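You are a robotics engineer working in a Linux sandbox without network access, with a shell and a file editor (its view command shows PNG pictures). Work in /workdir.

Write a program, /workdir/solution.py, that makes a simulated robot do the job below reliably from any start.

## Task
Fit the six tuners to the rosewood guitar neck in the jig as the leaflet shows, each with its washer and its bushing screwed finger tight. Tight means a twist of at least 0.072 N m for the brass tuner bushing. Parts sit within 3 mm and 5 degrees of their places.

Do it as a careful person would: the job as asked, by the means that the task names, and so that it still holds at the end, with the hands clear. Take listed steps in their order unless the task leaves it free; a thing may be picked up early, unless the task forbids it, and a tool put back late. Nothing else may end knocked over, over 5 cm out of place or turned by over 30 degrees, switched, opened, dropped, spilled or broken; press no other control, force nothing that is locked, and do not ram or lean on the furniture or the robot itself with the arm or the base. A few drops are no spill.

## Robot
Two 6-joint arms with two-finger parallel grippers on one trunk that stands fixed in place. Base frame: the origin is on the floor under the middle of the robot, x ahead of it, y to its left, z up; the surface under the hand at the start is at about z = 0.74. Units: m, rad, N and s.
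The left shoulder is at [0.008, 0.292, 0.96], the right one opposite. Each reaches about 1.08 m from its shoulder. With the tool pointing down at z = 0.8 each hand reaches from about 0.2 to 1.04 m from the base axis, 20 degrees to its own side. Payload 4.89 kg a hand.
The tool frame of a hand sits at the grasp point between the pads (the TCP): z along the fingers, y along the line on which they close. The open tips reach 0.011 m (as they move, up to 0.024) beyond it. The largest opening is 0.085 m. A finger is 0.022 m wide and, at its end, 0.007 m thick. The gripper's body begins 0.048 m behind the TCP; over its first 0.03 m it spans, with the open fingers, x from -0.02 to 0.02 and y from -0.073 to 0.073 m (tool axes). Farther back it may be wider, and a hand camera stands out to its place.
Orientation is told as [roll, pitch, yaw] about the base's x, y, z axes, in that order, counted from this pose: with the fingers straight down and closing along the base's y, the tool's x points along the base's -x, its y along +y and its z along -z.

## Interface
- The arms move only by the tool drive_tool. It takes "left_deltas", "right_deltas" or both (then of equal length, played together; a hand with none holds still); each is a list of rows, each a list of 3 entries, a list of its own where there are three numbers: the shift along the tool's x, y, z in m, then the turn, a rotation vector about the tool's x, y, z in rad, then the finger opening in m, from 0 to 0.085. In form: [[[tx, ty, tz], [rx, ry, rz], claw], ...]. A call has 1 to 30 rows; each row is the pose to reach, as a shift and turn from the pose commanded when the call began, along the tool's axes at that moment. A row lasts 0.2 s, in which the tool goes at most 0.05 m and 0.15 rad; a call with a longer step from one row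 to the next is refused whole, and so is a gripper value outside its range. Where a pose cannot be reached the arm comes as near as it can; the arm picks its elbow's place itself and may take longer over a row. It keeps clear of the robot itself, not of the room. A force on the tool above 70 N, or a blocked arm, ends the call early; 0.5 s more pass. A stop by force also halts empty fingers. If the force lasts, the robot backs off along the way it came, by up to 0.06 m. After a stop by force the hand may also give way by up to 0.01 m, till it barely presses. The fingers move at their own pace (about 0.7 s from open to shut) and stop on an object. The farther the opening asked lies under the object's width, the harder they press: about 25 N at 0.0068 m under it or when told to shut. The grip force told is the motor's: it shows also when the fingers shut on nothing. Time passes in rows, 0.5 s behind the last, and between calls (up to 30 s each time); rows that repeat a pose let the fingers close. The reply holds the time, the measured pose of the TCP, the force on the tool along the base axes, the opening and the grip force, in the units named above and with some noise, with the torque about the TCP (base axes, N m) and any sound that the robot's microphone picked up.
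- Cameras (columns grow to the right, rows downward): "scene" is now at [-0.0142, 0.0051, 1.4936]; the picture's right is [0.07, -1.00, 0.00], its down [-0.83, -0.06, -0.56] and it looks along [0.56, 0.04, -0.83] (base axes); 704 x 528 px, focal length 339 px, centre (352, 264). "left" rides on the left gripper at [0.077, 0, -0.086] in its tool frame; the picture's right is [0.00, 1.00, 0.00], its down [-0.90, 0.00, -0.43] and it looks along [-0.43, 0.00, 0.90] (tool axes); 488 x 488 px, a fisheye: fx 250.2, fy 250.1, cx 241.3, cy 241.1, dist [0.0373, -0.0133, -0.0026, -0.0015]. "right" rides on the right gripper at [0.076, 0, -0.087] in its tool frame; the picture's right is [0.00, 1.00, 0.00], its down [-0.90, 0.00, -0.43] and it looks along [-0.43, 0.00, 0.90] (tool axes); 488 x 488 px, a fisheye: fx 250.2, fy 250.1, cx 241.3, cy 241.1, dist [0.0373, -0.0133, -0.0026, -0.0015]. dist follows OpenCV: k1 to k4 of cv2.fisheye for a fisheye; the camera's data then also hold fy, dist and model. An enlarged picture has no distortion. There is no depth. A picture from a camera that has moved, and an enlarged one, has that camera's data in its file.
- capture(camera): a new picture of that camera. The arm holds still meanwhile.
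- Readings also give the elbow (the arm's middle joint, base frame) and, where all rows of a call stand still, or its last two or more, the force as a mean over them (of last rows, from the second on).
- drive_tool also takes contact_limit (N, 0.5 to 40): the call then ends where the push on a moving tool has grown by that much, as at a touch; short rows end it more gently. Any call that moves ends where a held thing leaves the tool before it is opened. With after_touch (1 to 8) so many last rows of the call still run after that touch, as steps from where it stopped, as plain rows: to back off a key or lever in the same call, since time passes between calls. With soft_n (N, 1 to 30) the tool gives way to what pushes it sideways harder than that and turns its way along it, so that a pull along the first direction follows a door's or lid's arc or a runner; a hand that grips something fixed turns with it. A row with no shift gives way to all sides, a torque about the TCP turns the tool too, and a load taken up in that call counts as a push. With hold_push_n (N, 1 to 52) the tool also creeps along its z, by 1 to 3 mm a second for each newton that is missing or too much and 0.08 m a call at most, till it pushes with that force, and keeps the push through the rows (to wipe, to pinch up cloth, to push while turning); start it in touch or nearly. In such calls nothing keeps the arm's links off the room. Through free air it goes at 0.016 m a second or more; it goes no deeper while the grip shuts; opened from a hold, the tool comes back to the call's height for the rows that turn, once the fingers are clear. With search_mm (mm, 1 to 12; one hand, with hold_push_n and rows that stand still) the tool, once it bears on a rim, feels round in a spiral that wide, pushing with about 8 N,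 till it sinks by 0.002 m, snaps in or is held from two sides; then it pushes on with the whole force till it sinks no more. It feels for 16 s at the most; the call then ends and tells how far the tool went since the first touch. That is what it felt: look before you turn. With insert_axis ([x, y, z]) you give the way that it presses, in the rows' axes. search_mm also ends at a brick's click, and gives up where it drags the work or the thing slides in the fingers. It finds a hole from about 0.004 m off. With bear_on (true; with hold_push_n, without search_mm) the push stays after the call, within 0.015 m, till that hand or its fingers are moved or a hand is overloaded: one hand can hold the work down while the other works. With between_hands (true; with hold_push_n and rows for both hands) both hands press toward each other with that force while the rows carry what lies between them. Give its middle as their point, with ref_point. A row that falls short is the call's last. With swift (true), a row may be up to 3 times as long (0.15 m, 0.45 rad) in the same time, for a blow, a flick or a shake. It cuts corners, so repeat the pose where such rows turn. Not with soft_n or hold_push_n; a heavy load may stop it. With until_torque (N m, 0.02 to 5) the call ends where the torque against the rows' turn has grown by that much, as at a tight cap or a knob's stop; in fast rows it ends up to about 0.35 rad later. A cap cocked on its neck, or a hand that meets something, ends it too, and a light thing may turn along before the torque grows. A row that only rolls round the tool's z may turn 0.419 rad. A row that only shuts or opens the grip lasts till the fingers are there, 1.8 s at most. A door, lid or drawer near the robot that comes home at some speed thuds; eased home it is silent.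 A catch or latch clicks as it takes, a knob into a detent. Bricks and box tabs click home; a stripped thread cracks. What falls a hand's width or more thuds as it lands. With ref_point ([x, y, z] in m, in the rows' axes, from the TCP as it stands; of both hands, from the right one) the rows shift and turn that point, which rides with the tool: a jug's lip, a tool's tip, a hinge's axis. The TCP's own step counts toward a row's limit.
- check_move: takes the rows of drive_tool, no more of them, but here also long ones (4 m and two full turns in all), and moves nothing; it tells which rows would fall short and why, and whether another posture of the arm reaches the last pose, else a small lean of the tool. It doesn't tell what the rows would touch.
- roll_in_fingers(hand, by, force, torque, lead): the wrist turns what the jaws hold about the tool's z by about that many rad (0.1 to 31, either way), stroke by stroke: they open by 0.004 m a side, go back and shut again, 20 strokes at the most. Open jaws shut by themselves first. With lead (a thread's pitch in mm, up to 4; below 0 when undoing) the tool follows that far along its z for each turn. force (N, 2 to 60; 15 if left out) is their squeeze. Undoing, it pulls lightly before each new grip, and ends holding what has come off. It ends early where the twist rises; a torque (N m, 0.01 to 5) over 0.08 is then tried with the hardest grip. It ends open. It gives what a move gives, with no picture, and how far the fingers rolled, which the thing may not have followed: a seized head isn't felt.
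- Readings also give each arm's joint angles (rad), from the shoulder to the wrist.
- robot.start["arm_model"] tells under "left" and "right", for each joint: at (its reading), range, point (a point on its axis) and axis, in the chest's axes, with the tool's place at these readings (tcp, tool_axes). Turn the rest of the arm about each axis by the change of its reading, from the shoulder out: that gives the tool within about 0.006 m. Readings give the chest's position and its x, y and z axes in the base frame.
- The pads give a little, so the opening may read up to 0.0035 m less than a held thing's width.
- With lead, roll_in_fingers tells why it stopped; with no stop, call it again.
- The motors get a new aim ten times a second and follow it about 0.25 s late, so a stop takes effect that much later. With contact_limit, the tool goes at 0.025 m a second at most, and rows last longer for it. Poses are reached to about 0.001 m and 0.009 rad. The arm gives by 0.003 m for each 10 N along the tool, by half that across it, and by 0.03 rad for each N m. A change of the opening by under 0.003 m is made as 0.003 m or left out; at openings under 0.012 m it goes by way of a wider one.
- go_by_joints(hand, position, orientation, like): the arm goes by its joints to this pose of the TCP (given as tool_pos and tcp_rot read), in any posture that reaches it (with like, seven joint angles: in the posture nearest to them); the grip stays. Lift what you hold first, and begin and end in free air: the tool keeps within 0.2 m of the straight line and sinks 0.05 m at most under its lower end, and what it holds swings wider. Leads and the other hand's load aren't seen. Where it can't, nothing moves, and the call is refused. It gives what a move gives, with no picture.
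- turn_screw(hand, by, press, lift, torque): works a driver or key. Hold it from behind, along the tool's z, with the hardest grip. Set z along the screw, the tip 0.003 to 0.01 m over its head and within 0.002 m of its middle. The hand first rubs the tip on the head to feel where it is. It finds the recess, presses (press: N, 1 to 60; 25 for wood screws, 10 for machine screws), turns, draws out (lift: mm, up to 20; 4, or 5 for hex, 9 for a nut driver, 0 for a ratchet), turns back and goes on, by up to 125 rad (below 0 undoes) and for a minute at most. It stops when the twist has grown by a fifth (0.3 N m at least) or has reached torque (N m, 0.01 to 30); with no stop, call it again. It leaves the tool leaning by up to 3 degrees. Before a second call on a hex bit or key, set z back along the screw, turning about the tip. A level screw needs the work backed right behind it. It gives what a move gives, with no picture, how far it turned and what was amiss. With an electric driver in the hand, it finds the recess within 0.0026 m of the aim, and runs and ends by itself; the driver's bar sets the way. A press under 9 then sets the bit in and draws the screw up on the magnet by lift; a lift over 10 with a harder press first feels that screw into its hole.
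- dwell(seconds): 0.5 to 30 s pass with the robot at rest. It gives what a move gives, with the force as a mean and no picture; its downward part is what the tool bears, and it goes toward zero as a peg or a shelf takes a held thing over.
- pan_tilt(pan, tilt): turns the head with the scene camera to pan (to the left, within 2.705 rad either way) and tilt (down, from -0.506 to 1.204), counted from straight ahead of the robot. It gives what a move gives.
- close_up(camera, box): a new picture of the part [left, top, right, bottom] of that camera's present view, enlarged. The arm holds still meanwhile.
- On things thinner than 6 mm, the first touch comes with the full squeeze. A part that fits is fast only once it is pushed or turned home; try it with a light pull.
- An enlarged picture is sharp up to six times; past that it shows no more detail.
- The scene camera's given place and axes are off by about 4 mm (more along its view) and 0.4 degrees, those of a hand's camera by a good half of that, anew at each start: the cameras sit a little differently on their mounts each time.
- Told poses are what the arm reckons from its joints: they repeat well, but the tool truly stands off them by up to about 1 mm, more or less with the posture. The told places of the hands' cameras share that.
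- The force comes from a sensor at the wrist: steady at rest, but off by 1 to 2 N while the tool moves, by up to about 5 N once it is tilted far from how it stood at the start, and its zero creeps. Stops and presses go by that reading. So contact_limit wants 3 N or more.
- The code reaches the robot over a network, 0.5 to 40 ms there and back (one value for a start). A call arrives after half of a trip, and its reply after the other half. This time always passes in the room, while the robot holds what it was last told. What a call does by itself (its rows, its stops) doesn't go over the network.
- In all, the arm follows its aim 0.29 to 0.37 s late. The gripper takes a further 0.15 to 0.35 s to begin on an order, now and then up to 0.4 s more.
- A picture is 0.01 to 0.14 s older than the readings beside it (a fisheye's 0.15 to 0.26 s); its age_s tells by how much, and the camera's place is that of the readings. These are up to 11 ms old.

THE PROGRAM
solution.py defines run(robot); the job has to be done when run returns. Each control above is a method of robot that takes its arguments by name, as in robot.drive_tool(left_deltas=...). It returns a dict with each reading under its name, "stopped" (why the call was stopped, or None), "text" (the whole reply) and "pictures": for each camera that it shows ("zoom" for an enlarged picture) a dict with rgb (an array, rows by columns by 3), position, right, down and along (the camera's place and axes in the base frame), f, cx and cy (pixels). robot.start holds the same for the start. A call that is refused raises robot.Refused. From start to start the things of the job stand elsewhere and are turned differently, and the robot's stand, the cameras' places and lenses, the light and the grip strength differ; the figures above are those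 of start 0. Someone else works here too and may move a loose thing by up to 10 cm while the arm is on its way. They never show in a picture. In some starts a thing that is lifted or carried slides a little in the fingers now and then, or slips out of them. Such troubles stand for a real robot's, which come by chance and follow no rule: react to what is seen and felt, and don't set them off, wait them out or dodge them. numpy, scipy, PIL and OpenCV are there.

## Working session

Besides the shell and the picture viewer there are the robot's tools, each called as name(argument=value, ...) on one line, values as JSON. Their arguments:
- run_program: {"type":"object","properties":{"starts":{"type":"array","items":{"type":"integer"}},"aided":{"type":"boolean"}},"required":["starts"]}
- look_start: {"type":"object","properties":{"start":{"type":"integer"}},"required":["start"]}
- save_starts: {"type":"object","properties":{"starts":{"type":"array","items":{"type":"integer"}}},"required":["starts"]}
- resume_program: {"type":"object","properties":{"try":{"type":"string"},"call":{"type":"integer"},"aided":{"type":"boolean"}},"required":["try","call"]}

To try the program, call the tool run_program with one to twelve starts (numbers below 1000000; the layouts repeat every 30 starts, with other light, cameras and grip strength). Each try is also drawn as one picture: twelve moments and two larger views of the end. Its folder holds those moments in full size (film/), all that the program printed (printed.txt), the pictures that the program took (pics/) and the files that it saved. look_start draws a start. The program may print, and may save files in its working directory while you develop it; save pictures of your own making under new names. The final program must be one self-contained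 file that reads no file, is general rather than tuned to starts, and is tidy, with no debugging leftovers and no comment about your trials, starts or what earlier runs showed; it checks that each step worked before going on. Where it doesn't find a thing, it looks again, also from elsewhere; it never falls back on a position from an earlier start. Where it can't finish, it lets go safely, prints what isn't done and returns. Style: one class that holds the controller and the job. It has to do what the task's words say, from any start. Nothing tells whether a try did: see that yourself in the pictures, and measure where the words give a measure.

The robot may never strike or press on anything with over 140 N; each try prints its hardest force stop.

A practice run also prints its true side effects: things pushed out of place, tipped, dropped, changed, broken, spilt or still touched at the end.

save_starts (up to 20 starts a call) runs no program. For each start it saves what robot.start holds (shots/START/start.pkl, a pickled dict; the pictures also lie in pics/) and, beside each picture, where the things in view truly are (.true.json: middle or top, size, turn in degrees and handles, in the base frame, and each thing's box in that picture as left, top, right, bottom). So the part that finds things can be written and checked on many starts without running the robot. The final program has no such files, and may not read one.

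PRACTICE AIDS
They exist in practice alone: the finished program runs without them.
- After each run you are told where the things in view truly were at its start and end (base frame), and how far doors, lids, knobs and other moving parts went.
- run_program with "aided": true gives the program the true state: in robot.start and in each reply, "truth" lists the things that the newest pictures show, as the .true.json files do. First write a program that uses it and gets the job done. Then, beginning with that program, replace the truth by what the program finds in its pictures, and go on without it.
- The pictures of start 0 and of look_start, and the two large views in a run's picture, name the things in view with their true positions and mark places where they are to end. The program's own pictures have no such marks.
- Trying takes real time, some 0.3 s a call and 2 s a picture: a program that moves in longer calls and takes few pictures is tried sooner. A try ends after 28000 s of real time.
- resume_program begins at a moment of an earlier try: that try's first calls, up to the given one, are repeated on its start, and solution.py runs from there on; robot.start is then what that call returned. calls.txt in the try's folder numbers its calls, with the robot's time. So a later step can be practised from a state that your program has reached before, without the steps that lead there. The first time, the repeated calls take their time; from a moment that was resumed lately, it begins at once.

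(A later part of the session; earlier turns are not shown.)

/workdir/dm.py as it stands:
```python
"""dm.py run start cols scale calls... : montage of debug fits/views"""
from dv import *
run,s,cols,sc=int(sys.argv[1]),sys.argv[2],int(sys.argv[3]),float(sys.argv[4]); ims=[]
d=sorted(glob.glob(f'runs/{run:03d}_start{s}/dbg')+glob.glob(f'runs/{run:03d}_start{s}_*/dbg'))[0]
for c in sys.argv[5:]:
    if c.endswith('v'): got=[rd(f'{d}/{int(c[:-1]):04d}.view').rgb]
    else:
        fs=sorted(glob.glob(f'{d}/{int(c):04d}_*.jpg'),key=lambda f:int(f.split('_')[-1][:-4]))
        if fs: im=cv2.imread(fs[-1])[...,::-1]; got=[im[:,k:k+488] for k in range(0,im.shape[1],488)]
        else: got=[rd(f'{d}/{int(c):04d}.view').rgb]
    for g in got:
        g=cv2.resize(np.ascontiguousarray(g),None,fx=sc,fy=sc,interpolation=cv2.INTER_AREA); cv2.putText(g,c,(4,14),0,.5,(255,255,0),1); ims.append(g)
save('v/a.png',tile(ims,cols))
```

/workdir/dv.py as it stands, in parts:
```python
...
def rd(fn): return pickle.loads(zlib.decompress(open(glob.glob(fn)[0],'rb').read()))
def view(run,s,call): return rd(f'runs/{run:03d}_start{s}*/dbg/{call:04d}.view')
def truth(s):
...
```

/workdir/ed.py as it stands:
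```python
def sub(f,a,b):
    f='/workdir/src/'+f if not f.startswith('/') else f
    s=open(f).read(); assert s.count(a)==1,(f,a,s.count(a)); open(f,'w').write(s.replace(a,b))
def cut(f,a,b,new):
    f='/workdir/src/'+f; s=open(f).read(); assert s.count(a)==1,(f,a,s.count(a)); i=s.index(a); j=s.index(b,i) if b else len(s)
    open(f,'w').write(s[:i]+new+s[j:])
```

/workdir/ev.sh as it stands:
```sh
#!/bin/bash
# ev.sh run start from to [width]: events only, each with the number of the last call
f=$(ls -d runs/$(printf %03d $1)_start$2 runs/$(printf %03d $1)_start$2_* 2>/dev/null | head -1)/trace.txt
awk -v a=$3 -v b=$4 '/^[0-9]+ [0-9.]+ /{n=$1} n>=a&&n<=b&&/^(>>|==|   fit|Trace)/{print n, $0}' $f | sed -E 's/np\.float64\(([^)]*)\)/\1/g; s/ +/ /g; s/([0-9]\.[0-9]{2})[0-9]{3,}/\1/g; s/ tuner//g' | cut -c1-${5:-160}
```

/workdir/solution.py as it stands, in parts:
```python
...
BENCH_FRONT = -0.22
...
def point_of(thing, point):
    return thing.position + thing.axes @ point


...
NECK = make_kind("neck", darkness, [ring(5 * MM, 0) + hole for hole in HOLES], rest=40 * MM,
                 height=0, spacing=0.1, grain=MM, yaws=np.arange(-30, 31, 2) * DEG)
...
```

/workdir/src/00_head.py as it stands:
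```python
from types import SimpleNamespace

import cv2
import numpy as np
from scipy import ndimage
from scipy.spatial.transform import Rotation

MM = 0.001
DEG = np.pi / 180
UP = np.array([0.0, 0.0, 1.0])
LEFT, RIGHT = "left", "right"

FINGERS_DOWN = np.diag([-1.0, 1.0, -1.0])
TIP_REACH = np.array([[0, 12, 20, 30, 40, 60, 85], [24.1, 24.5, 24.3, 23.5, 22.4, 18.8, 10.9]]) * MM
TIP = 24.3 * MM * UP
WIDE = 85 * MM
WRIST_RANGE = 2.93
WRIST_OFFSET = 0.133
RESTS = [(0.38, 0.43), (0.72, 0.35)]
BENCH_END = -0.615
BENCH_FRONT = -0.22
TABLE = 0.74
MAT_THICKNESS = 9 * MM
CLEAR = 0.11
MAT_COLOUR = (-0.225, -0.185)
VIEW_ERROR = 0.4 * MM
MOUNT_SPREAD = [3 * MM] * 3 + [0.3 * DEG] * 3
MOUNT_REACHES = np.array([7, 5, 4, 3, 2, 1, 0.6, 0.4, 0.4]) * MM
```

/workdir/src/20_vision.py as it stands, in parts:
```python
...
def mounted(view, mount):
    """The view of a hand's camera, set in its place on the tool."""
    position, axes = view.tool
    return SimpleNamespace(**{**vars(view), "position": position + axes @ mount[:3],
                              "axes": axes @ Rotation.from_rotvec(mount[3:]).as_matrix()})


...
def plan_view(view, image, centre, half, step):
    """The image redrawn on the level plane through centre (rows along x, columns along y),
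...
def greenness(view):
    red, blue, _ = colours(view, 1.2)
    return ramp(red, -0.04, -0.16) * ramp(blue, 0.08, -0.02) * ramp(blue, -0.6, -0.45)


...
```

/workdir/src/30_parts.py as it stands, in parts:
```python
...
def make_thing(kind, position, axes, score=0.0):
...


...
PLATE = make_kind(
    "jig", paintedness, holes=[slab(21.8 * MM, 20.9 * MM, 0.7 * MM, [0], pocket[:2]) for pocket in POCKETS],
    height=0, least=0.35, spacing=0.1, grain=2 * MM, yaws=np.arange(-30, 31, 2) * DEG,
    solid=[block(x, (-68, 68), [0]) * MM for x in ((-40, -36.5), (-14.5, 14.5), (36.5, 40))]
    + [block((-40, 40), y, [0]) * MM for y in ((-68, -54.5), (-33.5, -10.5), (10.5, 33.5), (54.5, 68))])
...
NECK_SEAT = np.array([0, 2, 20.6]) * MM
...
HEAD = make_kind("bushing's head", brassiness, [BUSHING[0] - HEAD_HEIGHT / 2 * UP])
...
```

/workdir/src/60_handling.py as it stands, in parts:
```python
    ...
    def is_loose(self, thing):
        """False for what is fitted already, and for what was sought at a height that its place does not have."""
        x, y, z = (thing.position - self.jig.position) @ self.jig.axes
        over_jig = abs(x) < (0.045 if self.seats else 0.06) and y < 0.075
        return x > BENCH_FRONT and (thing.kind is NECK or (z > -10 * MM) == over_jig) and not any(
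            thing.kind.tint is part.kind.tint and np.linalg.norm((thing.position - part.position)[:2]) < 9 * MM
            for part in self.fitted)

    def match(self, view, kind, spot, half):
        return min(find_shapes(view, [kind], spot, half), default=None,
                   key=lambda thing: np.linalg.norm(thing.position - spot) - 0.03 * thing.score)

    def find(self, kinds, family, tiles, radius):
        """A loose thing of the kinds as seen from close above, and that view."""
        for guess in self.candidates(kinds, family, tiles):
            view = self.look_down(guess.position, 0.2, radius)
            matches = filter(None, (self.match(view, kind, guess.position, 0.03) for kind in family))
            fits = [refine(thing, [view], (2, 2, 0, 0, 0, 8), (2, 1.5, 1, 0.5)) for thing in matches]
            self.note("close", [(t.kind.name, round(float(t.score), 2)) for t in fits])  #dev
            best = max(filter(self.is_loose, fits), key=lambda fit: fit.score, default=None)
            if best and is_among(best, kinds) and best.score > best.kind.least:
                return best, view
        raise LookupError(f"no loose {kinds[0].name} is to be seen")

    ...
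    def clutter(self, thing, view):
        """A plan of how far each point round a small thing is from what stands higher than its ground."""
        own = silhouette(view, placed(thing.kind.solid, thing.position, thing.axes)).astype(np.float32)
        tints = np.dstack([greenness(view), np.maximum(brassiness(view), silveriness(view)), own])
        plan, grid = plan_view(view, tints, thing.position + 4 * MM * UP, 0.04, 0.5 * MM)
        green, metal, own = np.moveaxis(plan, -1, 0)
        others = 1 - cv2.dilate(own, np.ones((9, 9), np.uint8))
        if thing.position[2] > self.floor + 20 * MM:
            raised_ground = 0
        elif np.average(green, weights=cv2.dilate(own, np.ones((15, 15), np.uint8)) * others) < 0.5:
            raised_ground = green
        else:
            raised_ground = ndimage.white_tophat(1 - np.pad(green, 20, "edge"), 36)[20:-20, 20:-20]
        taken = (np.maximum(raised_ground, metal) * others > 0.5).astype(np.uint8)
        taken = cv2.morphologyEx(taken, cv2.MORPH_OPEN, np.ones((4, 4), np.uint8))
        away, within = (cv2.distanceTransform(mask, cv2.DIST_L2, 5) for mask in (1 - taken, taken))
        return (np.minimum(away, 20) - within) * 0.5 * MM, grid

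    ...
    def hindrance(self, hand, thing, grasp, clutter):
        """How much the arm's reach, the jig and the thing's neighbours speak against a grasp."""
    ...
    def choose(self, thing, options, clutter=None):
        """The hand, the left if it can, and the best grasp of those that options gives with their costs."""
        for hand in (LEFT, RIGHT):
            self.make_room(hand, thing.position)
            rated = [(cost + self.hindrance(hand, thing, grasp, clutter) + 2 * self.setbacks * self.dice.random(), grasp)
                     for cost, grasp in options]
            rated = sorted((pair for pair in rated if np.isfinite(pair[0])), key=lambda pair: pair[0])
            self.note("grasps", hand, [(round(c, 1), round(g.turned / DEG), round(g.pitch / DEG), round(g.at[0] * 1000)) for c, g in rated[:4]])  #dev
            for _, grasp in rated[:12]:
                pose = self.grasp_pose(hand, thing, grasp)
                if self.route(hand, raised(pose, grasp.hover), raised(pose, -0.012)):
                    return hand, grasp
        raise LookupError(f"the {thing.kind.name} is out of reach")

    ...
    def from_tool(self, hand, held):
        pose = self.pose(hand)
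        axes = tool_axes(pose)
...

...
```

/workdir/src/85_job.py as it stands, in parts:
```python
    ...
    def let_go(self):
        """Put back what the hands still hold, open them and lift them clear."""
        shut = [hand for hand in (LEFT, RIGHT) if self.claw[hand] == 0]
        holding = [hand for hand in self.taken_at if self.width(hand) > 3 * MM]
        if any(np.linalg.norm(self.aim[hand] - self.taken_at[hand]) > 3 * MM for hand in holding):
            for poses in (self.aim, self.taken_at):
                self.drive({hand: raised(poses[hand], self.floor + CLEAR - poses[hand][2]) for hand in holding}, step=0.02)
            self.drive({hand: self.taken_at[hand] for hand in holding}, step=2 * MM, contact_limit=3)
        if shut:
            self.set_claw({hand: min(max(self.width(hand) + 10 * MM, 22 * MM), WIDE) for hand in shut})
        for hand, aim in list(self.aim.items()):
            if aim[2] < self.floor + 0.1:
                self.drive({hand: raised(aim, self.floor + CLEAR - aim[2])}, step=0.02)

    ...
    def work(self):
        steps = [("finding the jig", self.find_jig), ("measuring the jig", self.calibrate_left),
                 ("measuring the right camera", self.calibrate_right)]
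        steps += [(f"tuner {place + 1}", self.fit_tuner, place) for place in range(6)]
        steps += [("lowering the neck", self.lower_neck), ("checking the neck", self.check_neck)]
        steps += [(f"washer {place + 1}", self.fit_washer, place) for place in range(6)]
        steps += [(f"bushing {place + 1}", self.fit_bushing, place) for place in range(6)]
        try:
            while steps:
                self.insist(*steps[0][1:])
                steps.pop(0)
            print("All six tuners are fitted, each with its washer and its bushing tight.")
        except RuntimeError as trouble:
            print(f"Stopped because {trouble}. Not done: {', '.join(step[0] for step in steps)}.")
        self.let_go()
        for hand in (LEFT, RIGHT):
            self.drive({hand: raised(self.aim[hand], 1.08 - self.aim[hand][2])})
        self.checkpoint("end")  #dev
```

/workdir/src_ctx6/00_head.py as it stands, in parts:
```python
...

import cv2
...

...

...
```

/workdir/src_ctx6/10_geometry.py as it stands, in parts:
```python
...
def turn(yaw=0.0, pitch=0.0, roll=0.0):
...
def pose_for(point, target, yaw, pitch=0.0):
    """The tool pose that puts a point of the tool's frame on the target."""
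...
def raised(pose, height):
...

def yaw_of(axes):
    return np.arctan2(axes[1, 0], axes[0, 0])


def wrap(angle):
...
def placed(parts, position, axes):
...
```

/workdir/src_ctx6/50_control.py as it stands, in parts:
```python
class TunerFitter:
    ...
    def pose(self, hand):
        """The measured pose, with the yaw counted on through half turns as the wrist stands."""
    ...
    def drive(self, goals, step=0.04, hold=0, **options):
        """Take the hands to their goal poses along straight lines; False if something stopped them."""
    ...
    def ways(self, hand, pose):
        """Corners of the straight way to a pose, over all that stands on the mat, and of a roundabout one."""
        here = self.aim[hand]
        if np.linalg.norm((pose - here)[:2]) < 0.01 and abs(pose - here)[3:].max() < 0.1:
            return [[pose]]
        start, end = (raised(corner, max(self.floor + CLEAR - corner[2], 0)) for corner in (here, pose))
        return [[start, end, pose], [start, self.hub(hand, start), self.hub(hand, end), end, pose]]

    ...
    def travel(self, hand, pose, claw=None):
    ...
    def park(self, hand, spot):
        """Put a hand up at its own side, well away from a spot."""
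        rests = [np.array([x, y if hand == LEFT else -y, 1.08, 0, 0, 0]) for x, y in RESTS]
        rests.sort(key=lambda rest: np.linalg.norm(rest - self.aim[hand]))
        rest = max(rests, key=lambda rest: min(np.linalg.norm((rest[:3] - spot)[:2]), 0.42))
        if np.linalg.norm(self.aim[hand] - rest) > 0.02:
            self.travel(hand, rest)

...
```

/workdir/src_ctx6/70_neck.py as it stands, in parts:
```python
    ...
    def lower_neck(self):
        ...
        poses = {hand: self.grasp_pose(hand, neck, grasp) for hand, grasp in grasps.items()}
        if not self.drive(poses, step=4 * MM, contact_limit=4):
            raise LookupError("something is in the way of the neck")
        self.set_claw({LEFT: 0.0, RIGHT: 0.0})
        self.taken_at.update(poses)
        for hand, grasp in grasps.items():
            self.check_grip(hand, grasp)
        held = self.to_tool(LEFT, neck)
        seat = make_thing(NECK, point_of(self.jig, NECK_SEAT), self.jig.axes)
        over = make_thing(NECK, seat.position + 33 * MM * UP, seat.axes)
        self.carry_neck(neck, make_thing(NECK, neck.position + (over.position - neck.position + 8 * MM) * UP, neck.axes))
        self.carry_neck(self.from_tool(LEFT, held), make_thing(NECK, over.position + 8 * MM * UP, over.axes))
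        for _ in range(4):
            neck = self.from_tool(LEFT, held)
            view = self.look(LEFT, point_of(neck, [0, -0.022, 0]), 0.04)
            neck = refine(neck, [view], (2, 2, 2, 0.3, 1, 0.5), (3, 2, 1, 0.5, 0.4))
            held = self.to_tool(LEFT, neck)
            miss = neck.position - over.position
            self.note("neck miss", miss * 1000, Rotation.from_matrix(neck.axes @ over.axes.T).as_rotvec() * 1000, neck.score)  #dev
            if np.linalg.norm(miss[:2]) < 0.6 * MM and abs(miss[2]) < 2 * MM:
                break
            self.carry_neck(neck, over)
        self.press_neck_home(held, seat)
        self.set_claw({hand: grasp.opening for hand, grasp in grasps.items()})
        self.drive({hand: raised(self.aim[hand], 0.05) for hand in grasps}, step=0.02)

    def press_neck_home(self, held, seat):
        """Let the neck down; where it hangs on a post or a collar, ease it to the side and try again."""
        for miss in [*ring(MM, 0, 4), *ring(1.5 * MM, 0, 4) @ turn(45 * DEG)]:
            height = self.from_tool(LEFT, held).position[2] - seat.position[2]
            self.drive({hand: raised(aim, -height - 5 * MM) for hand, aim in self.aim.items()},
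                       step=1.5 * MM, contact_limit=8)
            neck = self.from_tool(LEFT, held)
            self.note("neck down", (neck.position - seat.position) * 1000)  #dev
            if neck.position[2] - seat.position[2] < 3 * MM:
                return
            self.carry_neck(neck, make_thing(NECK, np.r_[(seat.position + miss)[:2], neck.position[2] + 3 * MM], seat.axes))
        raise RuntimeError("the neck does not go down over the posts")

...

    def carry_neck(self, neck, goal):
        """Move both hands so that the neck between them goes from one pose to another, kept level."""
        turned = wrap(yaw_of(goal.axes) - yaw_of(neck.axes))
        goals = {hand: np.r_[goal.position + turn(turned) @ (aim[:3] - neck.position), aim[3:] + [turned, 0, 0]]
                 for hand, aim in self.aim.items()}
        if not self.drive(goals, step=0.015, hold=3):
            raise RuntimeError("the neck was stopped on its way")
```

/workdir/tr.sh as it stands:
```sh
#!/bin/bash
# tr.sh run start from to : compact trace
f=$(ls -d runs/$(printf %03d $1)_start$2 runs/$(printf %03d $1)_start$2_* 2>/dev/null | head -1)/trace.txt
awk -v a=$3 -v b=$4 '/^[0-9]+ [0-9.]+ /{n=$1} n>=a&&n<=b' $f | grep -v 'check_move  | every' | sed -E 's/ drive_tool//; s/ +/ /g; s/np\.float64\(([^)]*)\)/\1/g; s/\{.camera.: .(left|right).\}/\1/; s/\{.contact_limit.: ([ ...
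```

View /workdir/v/a.png

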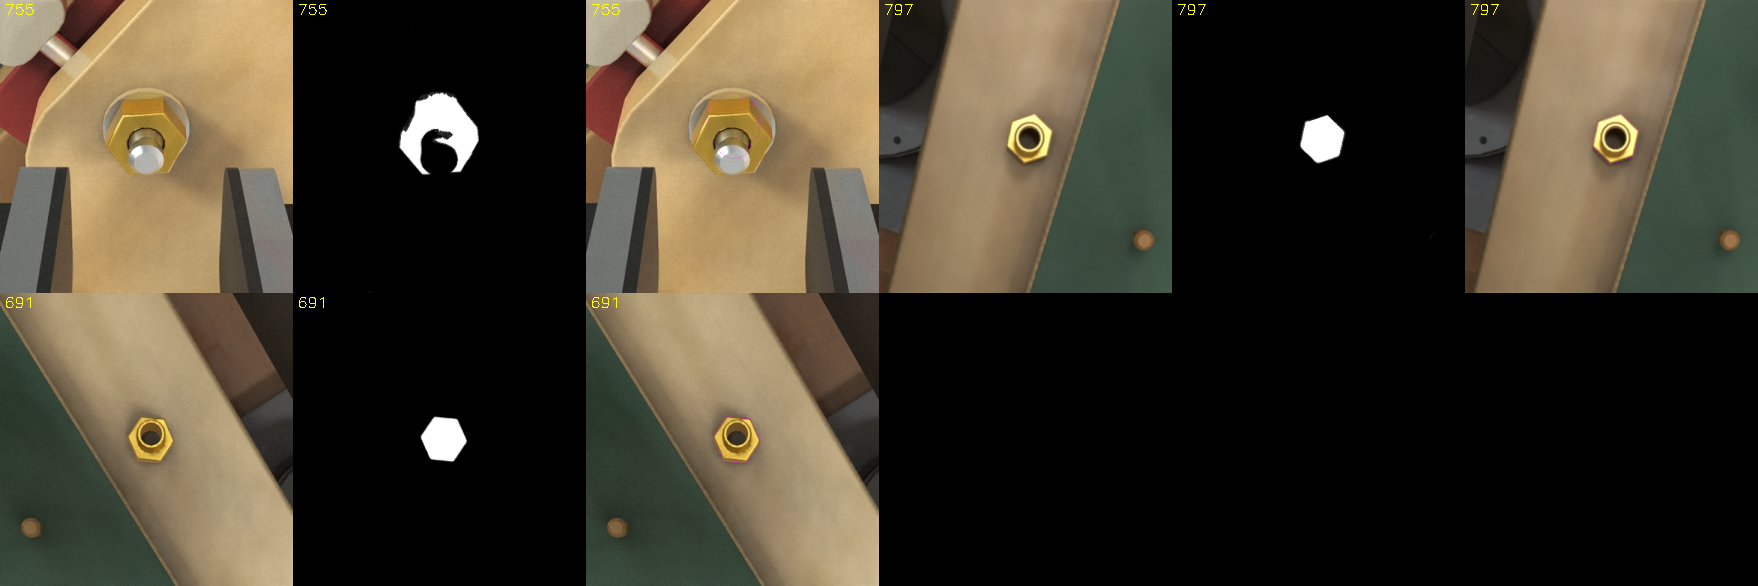

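```bash
cd /workdir; python3 - <<'EOF'
from ed import *
sub('60_handling.py','''            matches = filter(None, (self.match(view, kind, guess.position, 0.03) for kind in family))
''','''            spots = [guess.position]
            mat, _ = plan_view(view, greenness(view), guess.position, 1.2 * guess.kind.spacing, MM)
            if abs(guess.position[2] - self.floor) < MM and mat.mean() < 0.5:
                spots.append(guess.position - MAT_THICKNESS * UP)
            matches = filter(None, (self.match(view, kind, spot, 0.03) for kind in family for spot in spots))
''')
sub('60_handling.py','''            raised_ground = green
''','''            raised_ground = cv2.dilate(green, np.ones((7, 7), np.uint8))
''')
sub('/workdir/dv.py',"rd(f'runs/{run:03d}_start{s}*/dbg/{call:04d}.view')","rd((glob.glob(f'runs/{run:03d}_start{s}/dbg')+glob.glob(f'runs/{run:03d}_start{s}_*/dbg'))[0]+f'/{call:04d}.view')")
EOF
./ev.sh 34 20 500 600 260 | grep -v ' fit ' | tail -22
```

```text
511 == checkpoint 511 ('fit_tuner', (5,))
516 >> close [('bass', 0.14), ('toppled0', 0.35), ('toppled1', 0.58), ('toppled2', 0.5), ('toppled3', 0.52), ('toppled4', 0.65), ('toppled5', 0.42), ('toppled6', 0.35), ('toppled7', 0.18)]
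516 >> grasps left [(0.8, 180, -20, 0), (2.2, 180, 0, 0), (10.0, 0, -20, 0), (10.0, 90, -20, 0)]
537 >> TROUBLE the left arm was stopped on its way
539 == checkpoint 539 ('fit_tuner', (5,))
548 >> seated [-0.3449 -0.2356 -0.0422] -0.24 0.05
553 >> seen [('toppled1', [0.438, 0.158, 0.778], 0.64), ('toppled5', [0.336, 0.156, 0.778], 0.64), ('bass', [0.438, 0.2, 0.778], 0.64), ('treble', [0.336, 0.199, 0.778], 0.64), ('toppled5', [0.336, 0.243, 0.778], 0.63), ('bass', [0.439, 0.156, 0.778], 0.63), (
557 >> close [('bass', 0.2), ('treble', 0.13), ('toppled0', 0.23), ('toppled1', 0.24), ('toppled2', 0.24), ('toppled3', 0.19), ('toppled4', 0.19), ('toppled5', 0.22), ('toppled6', 0.28), ('toppled7', 0.12)]
561 >> close [('bass', 0.17), ('treble', 0.22), ('toppled0', 0.24), ('toppled1', 0.14), ('toppled2', 0.13), ('toppled3', 0.16), ('toppled4', 0.23), ('toppled5', 0.35), ('toppled6', 0.31), ('toppled7', 0.2)]
565 >> close [('bass', 0.17), ('treble', 0.23), ('toppled0', 0.23), ('toppled1', 0.21), ('toppled2', 0.13), ('toppled3', 0.17), ('toppled4', 0.15), ('toppled5', 0.37), ('toppled6', 0.3), ('toppled7', 0.2)]
569 >> close [('bass', 0.17), ('treble', 0.2), ('toppled0', 0.24), ('toppled1', 0.25), ('toppled2', 0.48), ('toppled3', 0.13), ('toppled4', 0.3), ('toppled5', 0.39), ('toppled6', 0.31), ('toppled7', 0.21)]
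569 >> grasps left [(56.3, 90, 22, 0), (59.3, 270, -20, 0), (69.3, 90, 0, 0), (69.3, 90, -20, 0)]
583 >> TROUBLE the fingers do not hold the part
586 == checkpoint 586 ('fit_tuner', (5,))
595 >> seated [-0.2 -0.2387 -0.1628] -0.18 0.04
600 >> seen [('toppled5', [0.337, 0.156, 0.778], 0.65), ('toppled5', [0.337, 0.243, 0.778], 0.64), ('treble', [0.337, 0.199, 0.778], 0.64), ('toppled1', [0.439, 0.158, 0.778], 0.63), ('bass', [0.439, 0.2, 0.778], 0.63), ('bass', [0.438, 0.2, 0.778], 0.64), ('b
```

```bash
cd /workdir; ./tr.sh 34 20 528 540 260; ./tr.sh 34 20 578 586 200;  ./ev.sh 34 20 600 760 150 | grep -v ' fit '; python3 dm.py 34 20 4 0.7 516v 553v 569v 600v
```

```text
528 564.9 l [ 429.8 373.1 821.3 2595. -347. 0. ] w18.9 g0.0 F[1.1, -0.6, -1.0] M[0.11, 0.17, -0.01] 
529 569.0 CL3.0 l [ 430. 373.4 775.6 2595. -346. 0. ] w18.9 g0.0 F[1.2, -1.0, -0.4] M[0.1, 0.11, -0.01] | TOUCH
530 569.9 l [ 429.9 373.4 776.6 2595. -346. 0. ] w18.9 g0.1 F[0.7, -0.9, -1.4] M[0.15, 0.14, -0.03] 
531 571.1 l [ 429.9 373.4 776.6 2595. -346. 0. ] w5.6 g18.9 F[1.0, -0.7, -1.6] M[0.13, 0.16, -0.02] 
532 572.4 l [ 429.9 373.4 776.6 2595. -346. 0. ] w5.6 g19.1 F[0.9, -1.0, -1.6] M[0.17, 0.16, -0.03] 
533 574.0 l [ 429.5 373.4 831.3 2595. -346. 0. ] w5.6 g19.5 F[0.4, -1.0, -1.8] M[0.17, 0.1, -0.06] 
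536 575.0 l [ 429.7 373.6 858.5 2595. -346. 0. ] w5.6 g19.0 F[0.5, -0.5, -2.3] M[0.11, 0.14, -0.04] 
537 577.1 l [ 426.1 363. 858.7 2138. 272. -2. ] w0.0 g17.3 F[0.6, 0.1, 0.0] M[-0.03, 0.07, -0.02] | the held thing left the tool; the commanded pose is now the measured one
>> TROUBLE the left arm was stopped on its way
538 578.6 l [ 425.9 362.8 858.8 2138. 274. 0. ] w22.1 g0.1 F[-0.1, 0.0, -0.3] M[-0.01, -0.02, 0.01] 
539 579.8 l [ 425.9 362.8 858.8 2138. 274. 0. ] w22.1 g0.1 F[-0.1, -0.1, 0.1] M[0.01, -0.01, 0.01] 
== checkpoint 539 ('fit_tuner', (5,))
578 614.0 l [ 340.4 223.5 858.5 1541. 389. 2. ] w18.9 g0.0 F[0.3, -0.7, -0.4] M[0.07, 0.06, -0.01] 
579 614.9 l [ 340.5 223.3 858.6 1541. 380. 2. ] w18.9 g0.0 F[-0.1, -0.6, -0.1] M[0.06, 0.0, 0.03] 
580 619.5 CL3.0 l [ 339.9 223.2 806.2 1541. 380. 2. ] w18.9 g0.1 F[-0.2, -0.8, -0.2] M[0.06, -0.02, 0.01] | TOUCH
581 620.3 l [ 340. 223.4 807.1 1541. 380. 2. ] w18.9 g0.0 F[0.3, -0.9, -0.4] M[0.08, 0.06, -0.02] 
582 621.8 l [ 340. 223.4 807.2 1541. 380. 2. ] w0.0 g16.9 F[0.0, -0.6, -0.5] M[0.04, 0.03, -0.01] 
583 623.1 l [ 340. 223.4 807.2 1541. 380. 2. ] w0.0 g16.7 F[0.0, -0.7, -0.5] M[0.06, 0.02, 0.0] 
>> TROUBLE the fingers do not hold the part
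584 624.5 l [ 340. 223.4 807.2 1541. 380. 2. ] w22.1 g0.1 F[-0.1, -1.2, -0.4] M[0.12, 0.01, -0.01] 
585 625.8 l [ 340. 223.4 807.2 1541. 380. 2. ] w22.1 g0.1 F[0.2, -1.1, -0.3] M[0.12, 0.04, -0.02] 
586 627.1 l [ 340. 223.5 859.2 1541. 380. 2. ] w22.1 g0.1 F[0.2, -1.4, -0.4] M[0.15, 0.06, -0.03] 
== checkpoint 586 ('fit_tuner', (5,))
600 >> seen [('toppled5', [0.337, 0.156, 0.778], 0.65), ('toppled5', [0.337, 0.243, 0.778], 0.64), ('treble', [0.337, 0.199, 0.778], 0.64), ('toppled1
604 >> close [('bass', 0.18), ('treble', 0.21), ('toppled0', 0.25), ('toppled1', 0.14), ('toppled2', 0.13), ('toppled3', 0.14), ('toppled4', 0.13), ('
608 >> close [('bass', 0.17), ('treble', 0.2), ('toppled0', 0.23), ('toppled1', 0.2), ('toppled2', 0.43), ('toppled3', 0.13), ('toppled4', 0.16), ('to
612 >> close [('bass', 0.2), ('treble', 0.18), ('toppled0', 0.18), ('toppled1', 0.22), ('toppled2', 0.15), ('toppled3', 0.17), ('toppled4', 0.17), ('t
616 >> close [('bass', 0.21), ('treble', 0.17), ('toppled0', 0.23), ('toppled1', 0.3), ('toppled2', 0.25), ('toppled3', 0.12), ('toppled4', 0.19), ('t
620 >> seen [('toppled6', [0.447, 0.404, 0.749], 0.86), ('bass', [0.439, 0.2, 0.778], 0.63), ('bass', [0.438, 0.2, 0.778], 0.64), ('bass', [0.439, 0.1
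624 >> close [('bass', 0.27), ('treble', 0.14), ('toppled0', 0.73), ('toppled1', 0.39), ('toppled2', 0.32), ('toppled3', 0.29), ('toppled4', 0.33), ('
624 >> grasps left [(2.0, 180, 0, 0), (2.8, 180, -20, 0), (11.9, 270, 0, 0), (11.9, 90, 0, 0)]
650 == checkpoint 650 ('fit_tuner', (5,))
656 >> close [('bass', 0.33), ('treble', 0.99), ('toppled0', 0.12), ('toppled1', 0.11), ('toppled2', 0.13), ('toppled3', 0.21), ('toppled4', 0.12), ('
656 >> grasps left [(0.0, 180, 0, 0), (7.0, 60, 0, 0), (7.0, 90, 0, 0), (7.0, 120, 0, 0)]
661 >> fits [('treble', 0.8, 0.99)]
673 >> in hand 0.97
673 >> held [ 0.2844 -0.0474 29.6676] 0.97
677 >> depth [ 0.155 0.0132 -0.2614]
690 >> seated [ 0.1861 0.4091 -0.8484] -1.07 0.77
690 == checkpoint 690 ('lower_neck', ())
695 >> seen [('neck', [0.515, 0.205, 0.789], 0.57), ('bass', [0.439, 0.2, 0.778], 0.63), ('bass', [0.438, 0.2, 0.778], 0.64), ('bass', [0.439, 0.156, 
699 >> close [('neck', 1.0)]
706 >> neck [514.064 204.9736 789.1458] 0.00 1.0
712 >> neck miss [-0.537 0.035 7.9516] [0.4516 7.082 2.2335] 0.90
714 >> neck miss [ 0.3691 0.1145 -0.1671] [-0.3702 6.8085 -1.6072] 0.89
716 >> neck down [0.264 0.1143 0.4329]
719 == checkpoint 719 ('check_neck', ())
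731 >> neck check -0.09 [([0.6, -0.6], 1.0), ([0.4, -0.7], 0.95), ([0.6, -0.8], 1.0), ([0.5, -0.5], 1.0), ([0.3, -0.4], 0.71), ([0.3, -0.7], 0.94)]
731 == checkpoint 731 ('fit_washer', (0,))
737 >> seen [('washer', [0.295, -0.088, 0.757], 0.85), ('washer', [0.295, -0.044, 0.757], 0.85), ('washer', [0.295, -0.132, 0.757], 0.83), ('washer', 
741 >> close [('washer', 1.0)]
741 >> grasps left [(0.0, 270, 0, 0), (0.8, 90, 0, 0), (2.0, 255, 0, 0), (2.0, 285, 0, 0)]
746 >> fits [('washer', 8.6, 1.0)]
758 >> in hand 1.0
758 >> held [ 0.2801 -0.0034 21.101 ] [-0.8731 -0.0905 20.635 ] 1.0
759 >> seat [ 0.1357 -0.1825 0. ] 1.0
```

View /workdir/v/a.png

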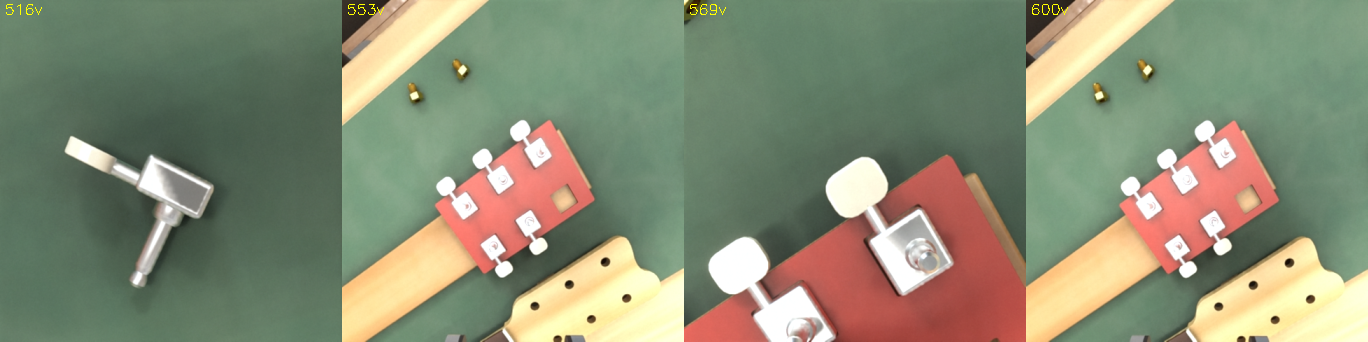

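```bash
cd /workdir; python3 - <<'EOF'
from ed import *
cut('60_handling.py','''        return x > BENCH_FRONT and''','''    def match(self''','''        taken = [point_of(part, piece.mean(0)) for part in self.fitted if part.kind.tint is thing.kind.tint
                 for piece in part.kind.edged]
        return (x > BENCH_FRONT and (thing.kind is NECK or (z > -10 * MM) == over_jig)
                and all(np.linalg.norm((thing.position - spot)[:2]) > 9 * MM for spot in taken))

''')
EOF
python3 lint.py; python3 build.py final; awk 'length>120{print NR": "$0}' solution.py
```

```text
unused: []
long: [784, 941, 1135, 1159, 1166, 1303, 1355]
1398 lines
784:             return [(mounted(view, x[:6]), placed(PLATE.holes, [*x[6:8], level], turn(x[8])), view.hand) for view in views]
941:             rated = [(cost + self.hindrance(hand, thing, grasp, clutter) + 2 * self.setbacks * self.dice.random(), grasp)
1135:         self.carry_neck(neck, make_thing(NECK, neck.position + (over.position - neck.position + 8 * MM) * UP, neck.axes))
1159:             self.carry_neck(neck, make_thing(NECK, np.r_[(seat.position + miss)[:2], neck.position[2] + 3 * MM], seat.axes))
1166:         self.travel(LEFT, pose_for(TIP, point_of(self.jig, NECK_SEAT + [0, 22 * MM, 20 * MM]), yaw_of(self.jig.axes)), 12 * MM)
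1303:         guesses = [make_thing(HEAD, seat + height * MM * UP, turn(yaw * DEG)) for height in (4, 8, 12) for yaw in (0, 30)]
1355:                 self.drive({hand: raised(poses[hand], self.floor + CLEAR - poses[hand][2]) for hand in holding}, step=0.02)
```

```bash
cd /workdir; python3 - <<'EOF'
from ed import *
sub('55_setup.py','''            return [(mounted(view, x[:6]), placed(PLATE.holes, [*x[6:8], level], turn(x[8])), view.hand) for view in views]
''','''            pockets = placed(PLATE.holes, [*x[6:8], level], turn(x[8]))
            return [(mounted(view, x[:6]), pockets, view.hand) for view in views]
''')
sub('60_handling.py','''            rated = [(cost + self.hindrance(hand, thing, grasp, clutter) + 2 * self.setbacks * self.dice.random(), grasp)
                     for cost, grasp in options]
''','''            whims = 2 * self.setbacks * self.dice.random(len(options))
            rated = [(cost + whim + self.hindrance(hand, thing, grasp, clutter), grasp)
                     for whim, (cost, grasp) in zip(whims, options)]
''')
sub('60_handling.py','''        """The hand, the left if it can, and the best grasp of those that options gives with their costs."""
''','''        """The hand, the left if it can, and the best grasp of those that options gives with their costs.
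        After setbacks chance has a say, so that another grasp gets its turn."""
''')
sub('70_neck.py','''        self.carry_neck(neck, make_thing(NECK, neck.position + (over.position - neck.position + 8 * MM) * UP, neck.axes))
        self.carry_neck(self.from_tool(LEFT, held), make_thing(NECK, over.position + 8 * MM * UP, over.axes))
''','''        self.carry_neck(neck, np.r_[neck.position[:2], over[2] + 8 * MM], neck.axes)
        self.carry_neck(self.from_tool(LEFT, held), over + 8 * MM * UP, self.jig.axes)
''')
sub('70_neck.py','''        seat = make_thing(NECK, point_of(self.jig, NECK_SEAT), self.jig.axes)
        over = make_thing(NECK, seat.position + 33 * MM * UP, seat.axes)
''','''        seat = point_of(self.jig, NECK_SEAT)
        over = seat + 33 * MM * UP
''')
sub('70_neck.py','miss = neck.position - over.position','miss = neck.position - over')
sub('70_neck.py','neck.axes @ over.axes.T','neck.axes @ self.jig.axes.T')
sub('70_neck.py','self.carry_neck(neck, over)\n','self.carry_neck(neck, over, self.jig.axes)\n')
sub('70_neck.py','.position[2] - seat.position[2]\n            self.drive','.position[2] - seat[2]\n            self.drive')
sub('70_neck.py','(neck.position - seat.position) * 1000','(neck.position - seat) * 1000')
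sub('70_neck.py','if neck.position[2] - seat.position[2] < 3 * MM:','if neck.position[2] - seat[2] < 3 * MM:')
sub('70_neck.py','self.carry_neck(neck, make_thing(NECK, np.r_[(seat.position + miss)[:2], neck.position[2] + 3 * MM], seat.axes))',
 'self.carry_neck(neck, np.r_[(seat + miss)[:2], neck.position[2] + 3 * MM], self.jig.axes)')
sub('70_neck.py','''        self.travel(LEFT, pose_for(TIP, point_of(self.jig, NECK_SEAT + [0, 22 * MM, 20 * MM]), yaw_of(self.jig.axes)), 12 * MM)
''','''        between_posts = point_of(self.jig, NECK_SEAT + [0, 22 * MM, 20 * MM])
        self.travel(LEFT, pose_for(TIP, between_posts, yaw_of(self.jig.axes)), 12 * MM)
''')
sub('70_neck.py','''    def carry_neck(self, neck, goal):
        """Move both hands so that the neck between them goes from one pose to another, kept level."""
        turned = wrap(yaw_of(goal.axes) - yaw_of(neck.axes))
        goals = {hand: np.r_[goal.position + turn''','''    def carry_neck(self, neck, position, axes):
        """Move both hands so that the neck between them goes from its pose to another, kept level."""
        turned = wrap(yaw_of(axes) - yaw_of(neck.axes))
        goals = {hand: np.r_[position + turn''')
sub('80_bushings.py','''        guesses = [make_thing(HEAD, seat + height * MM * UP, turn(yaw * DEG)) for height in (4, 8, 12) for yaw in (0, 30)]
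''','''        guesses = [make_thing(HEAD, seat + height * MM * UP, turn(yaw * DEG))
                   for height in (4, 8, 12) for yaw in (0, 30)]
''')
sub('85_job.py','''                self.drive({hand: raised(poses[hand], self.floor + CLEAR - poses[hand][2]) for hand in holding}, step=0.02)
''','''                self.drive({hand: at_height(poses[hand], self.floor + CLEAR) for hand in holding}, step=0.02)
''')
sub('85_job.py','self.drive({hand: raised(aim, self.floor + CLEAR - aim[2])}, step=0.02)','self.drive({hand: at_height(aim, self.floor + CLEAR)}, step=0.02)')
sub('85_job.py','raised(self.aim[hand], 1.08 - self.aim[hand][2])','at_height(self.aim[hand], PARKED)')
sub('50_control.py','y if hand == LEFT else -y, 1.08,','y if hand == LEFT else -y, PARKED,')
sub('50_control.py','raised(corner, max(self.floor + CLEAR - corner[2], 0))','at_height(corner, max(self.floor + CLEAR, corner[2]))')
sub('00_head.py','BENCH_END =','PARKED = 1.08\nBENCH_END =')
sub('10_geometry.py','def yaw_of(axes):','''def at_height(pose, z):
    return raised(pose, z - pose[2])


def yaw_of(axes):''')
EOF
python3 lint.py; python3 build.py; grep -n "seat\b\|seat\.\|over\b" src/70_neck.py | head -30
```

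```text
unused: []
long: []
1503 lines
25:        seat = point_of(self.jig, NECK_SEAT)
26:        over = seat + 33 * MM * UP
27:        self.carry_neck(neck, np.r_[neck.position[:2], over[2] + 8 * MM], neck.axes)
28:        self.carry_neck(self.from_tool(LEFT, held), over + 8 * MM * UP, self.jig.axes)
34:            miss = neck.position - over
38:            self.carry_neck(neck, over, self.jig.axes)
39:        self.press_neck_home(held, seat)
43:    def press_neck_home(self, held, seat):
46:            height = self.from_tool(LEFT, held).position[2] - seat[2]
50:            self.note("neck down", (neck.position - seat) * 1000)  #dev
51:            if neck.position[2] - seat[2] < 3 * MM:
53:            self.carry_neck(neck, np.r_[(seat + miss)[:2], neck.position[2] + 3 * MM], self.jig.axes)
54:        raise RuntimeError("the neck does not go down over the posts")
67:        found = [refine(seat, [view], (1.5, 1.5, 0, 0, 0, 0), (2, 1, 0.5)) for seat in seats]
69:        if abs(height) > 2.5 * MM or np.median([seat.score for seat in found]) < 0.4:
71:        self.seats = [seat.position for seat in seats]
```

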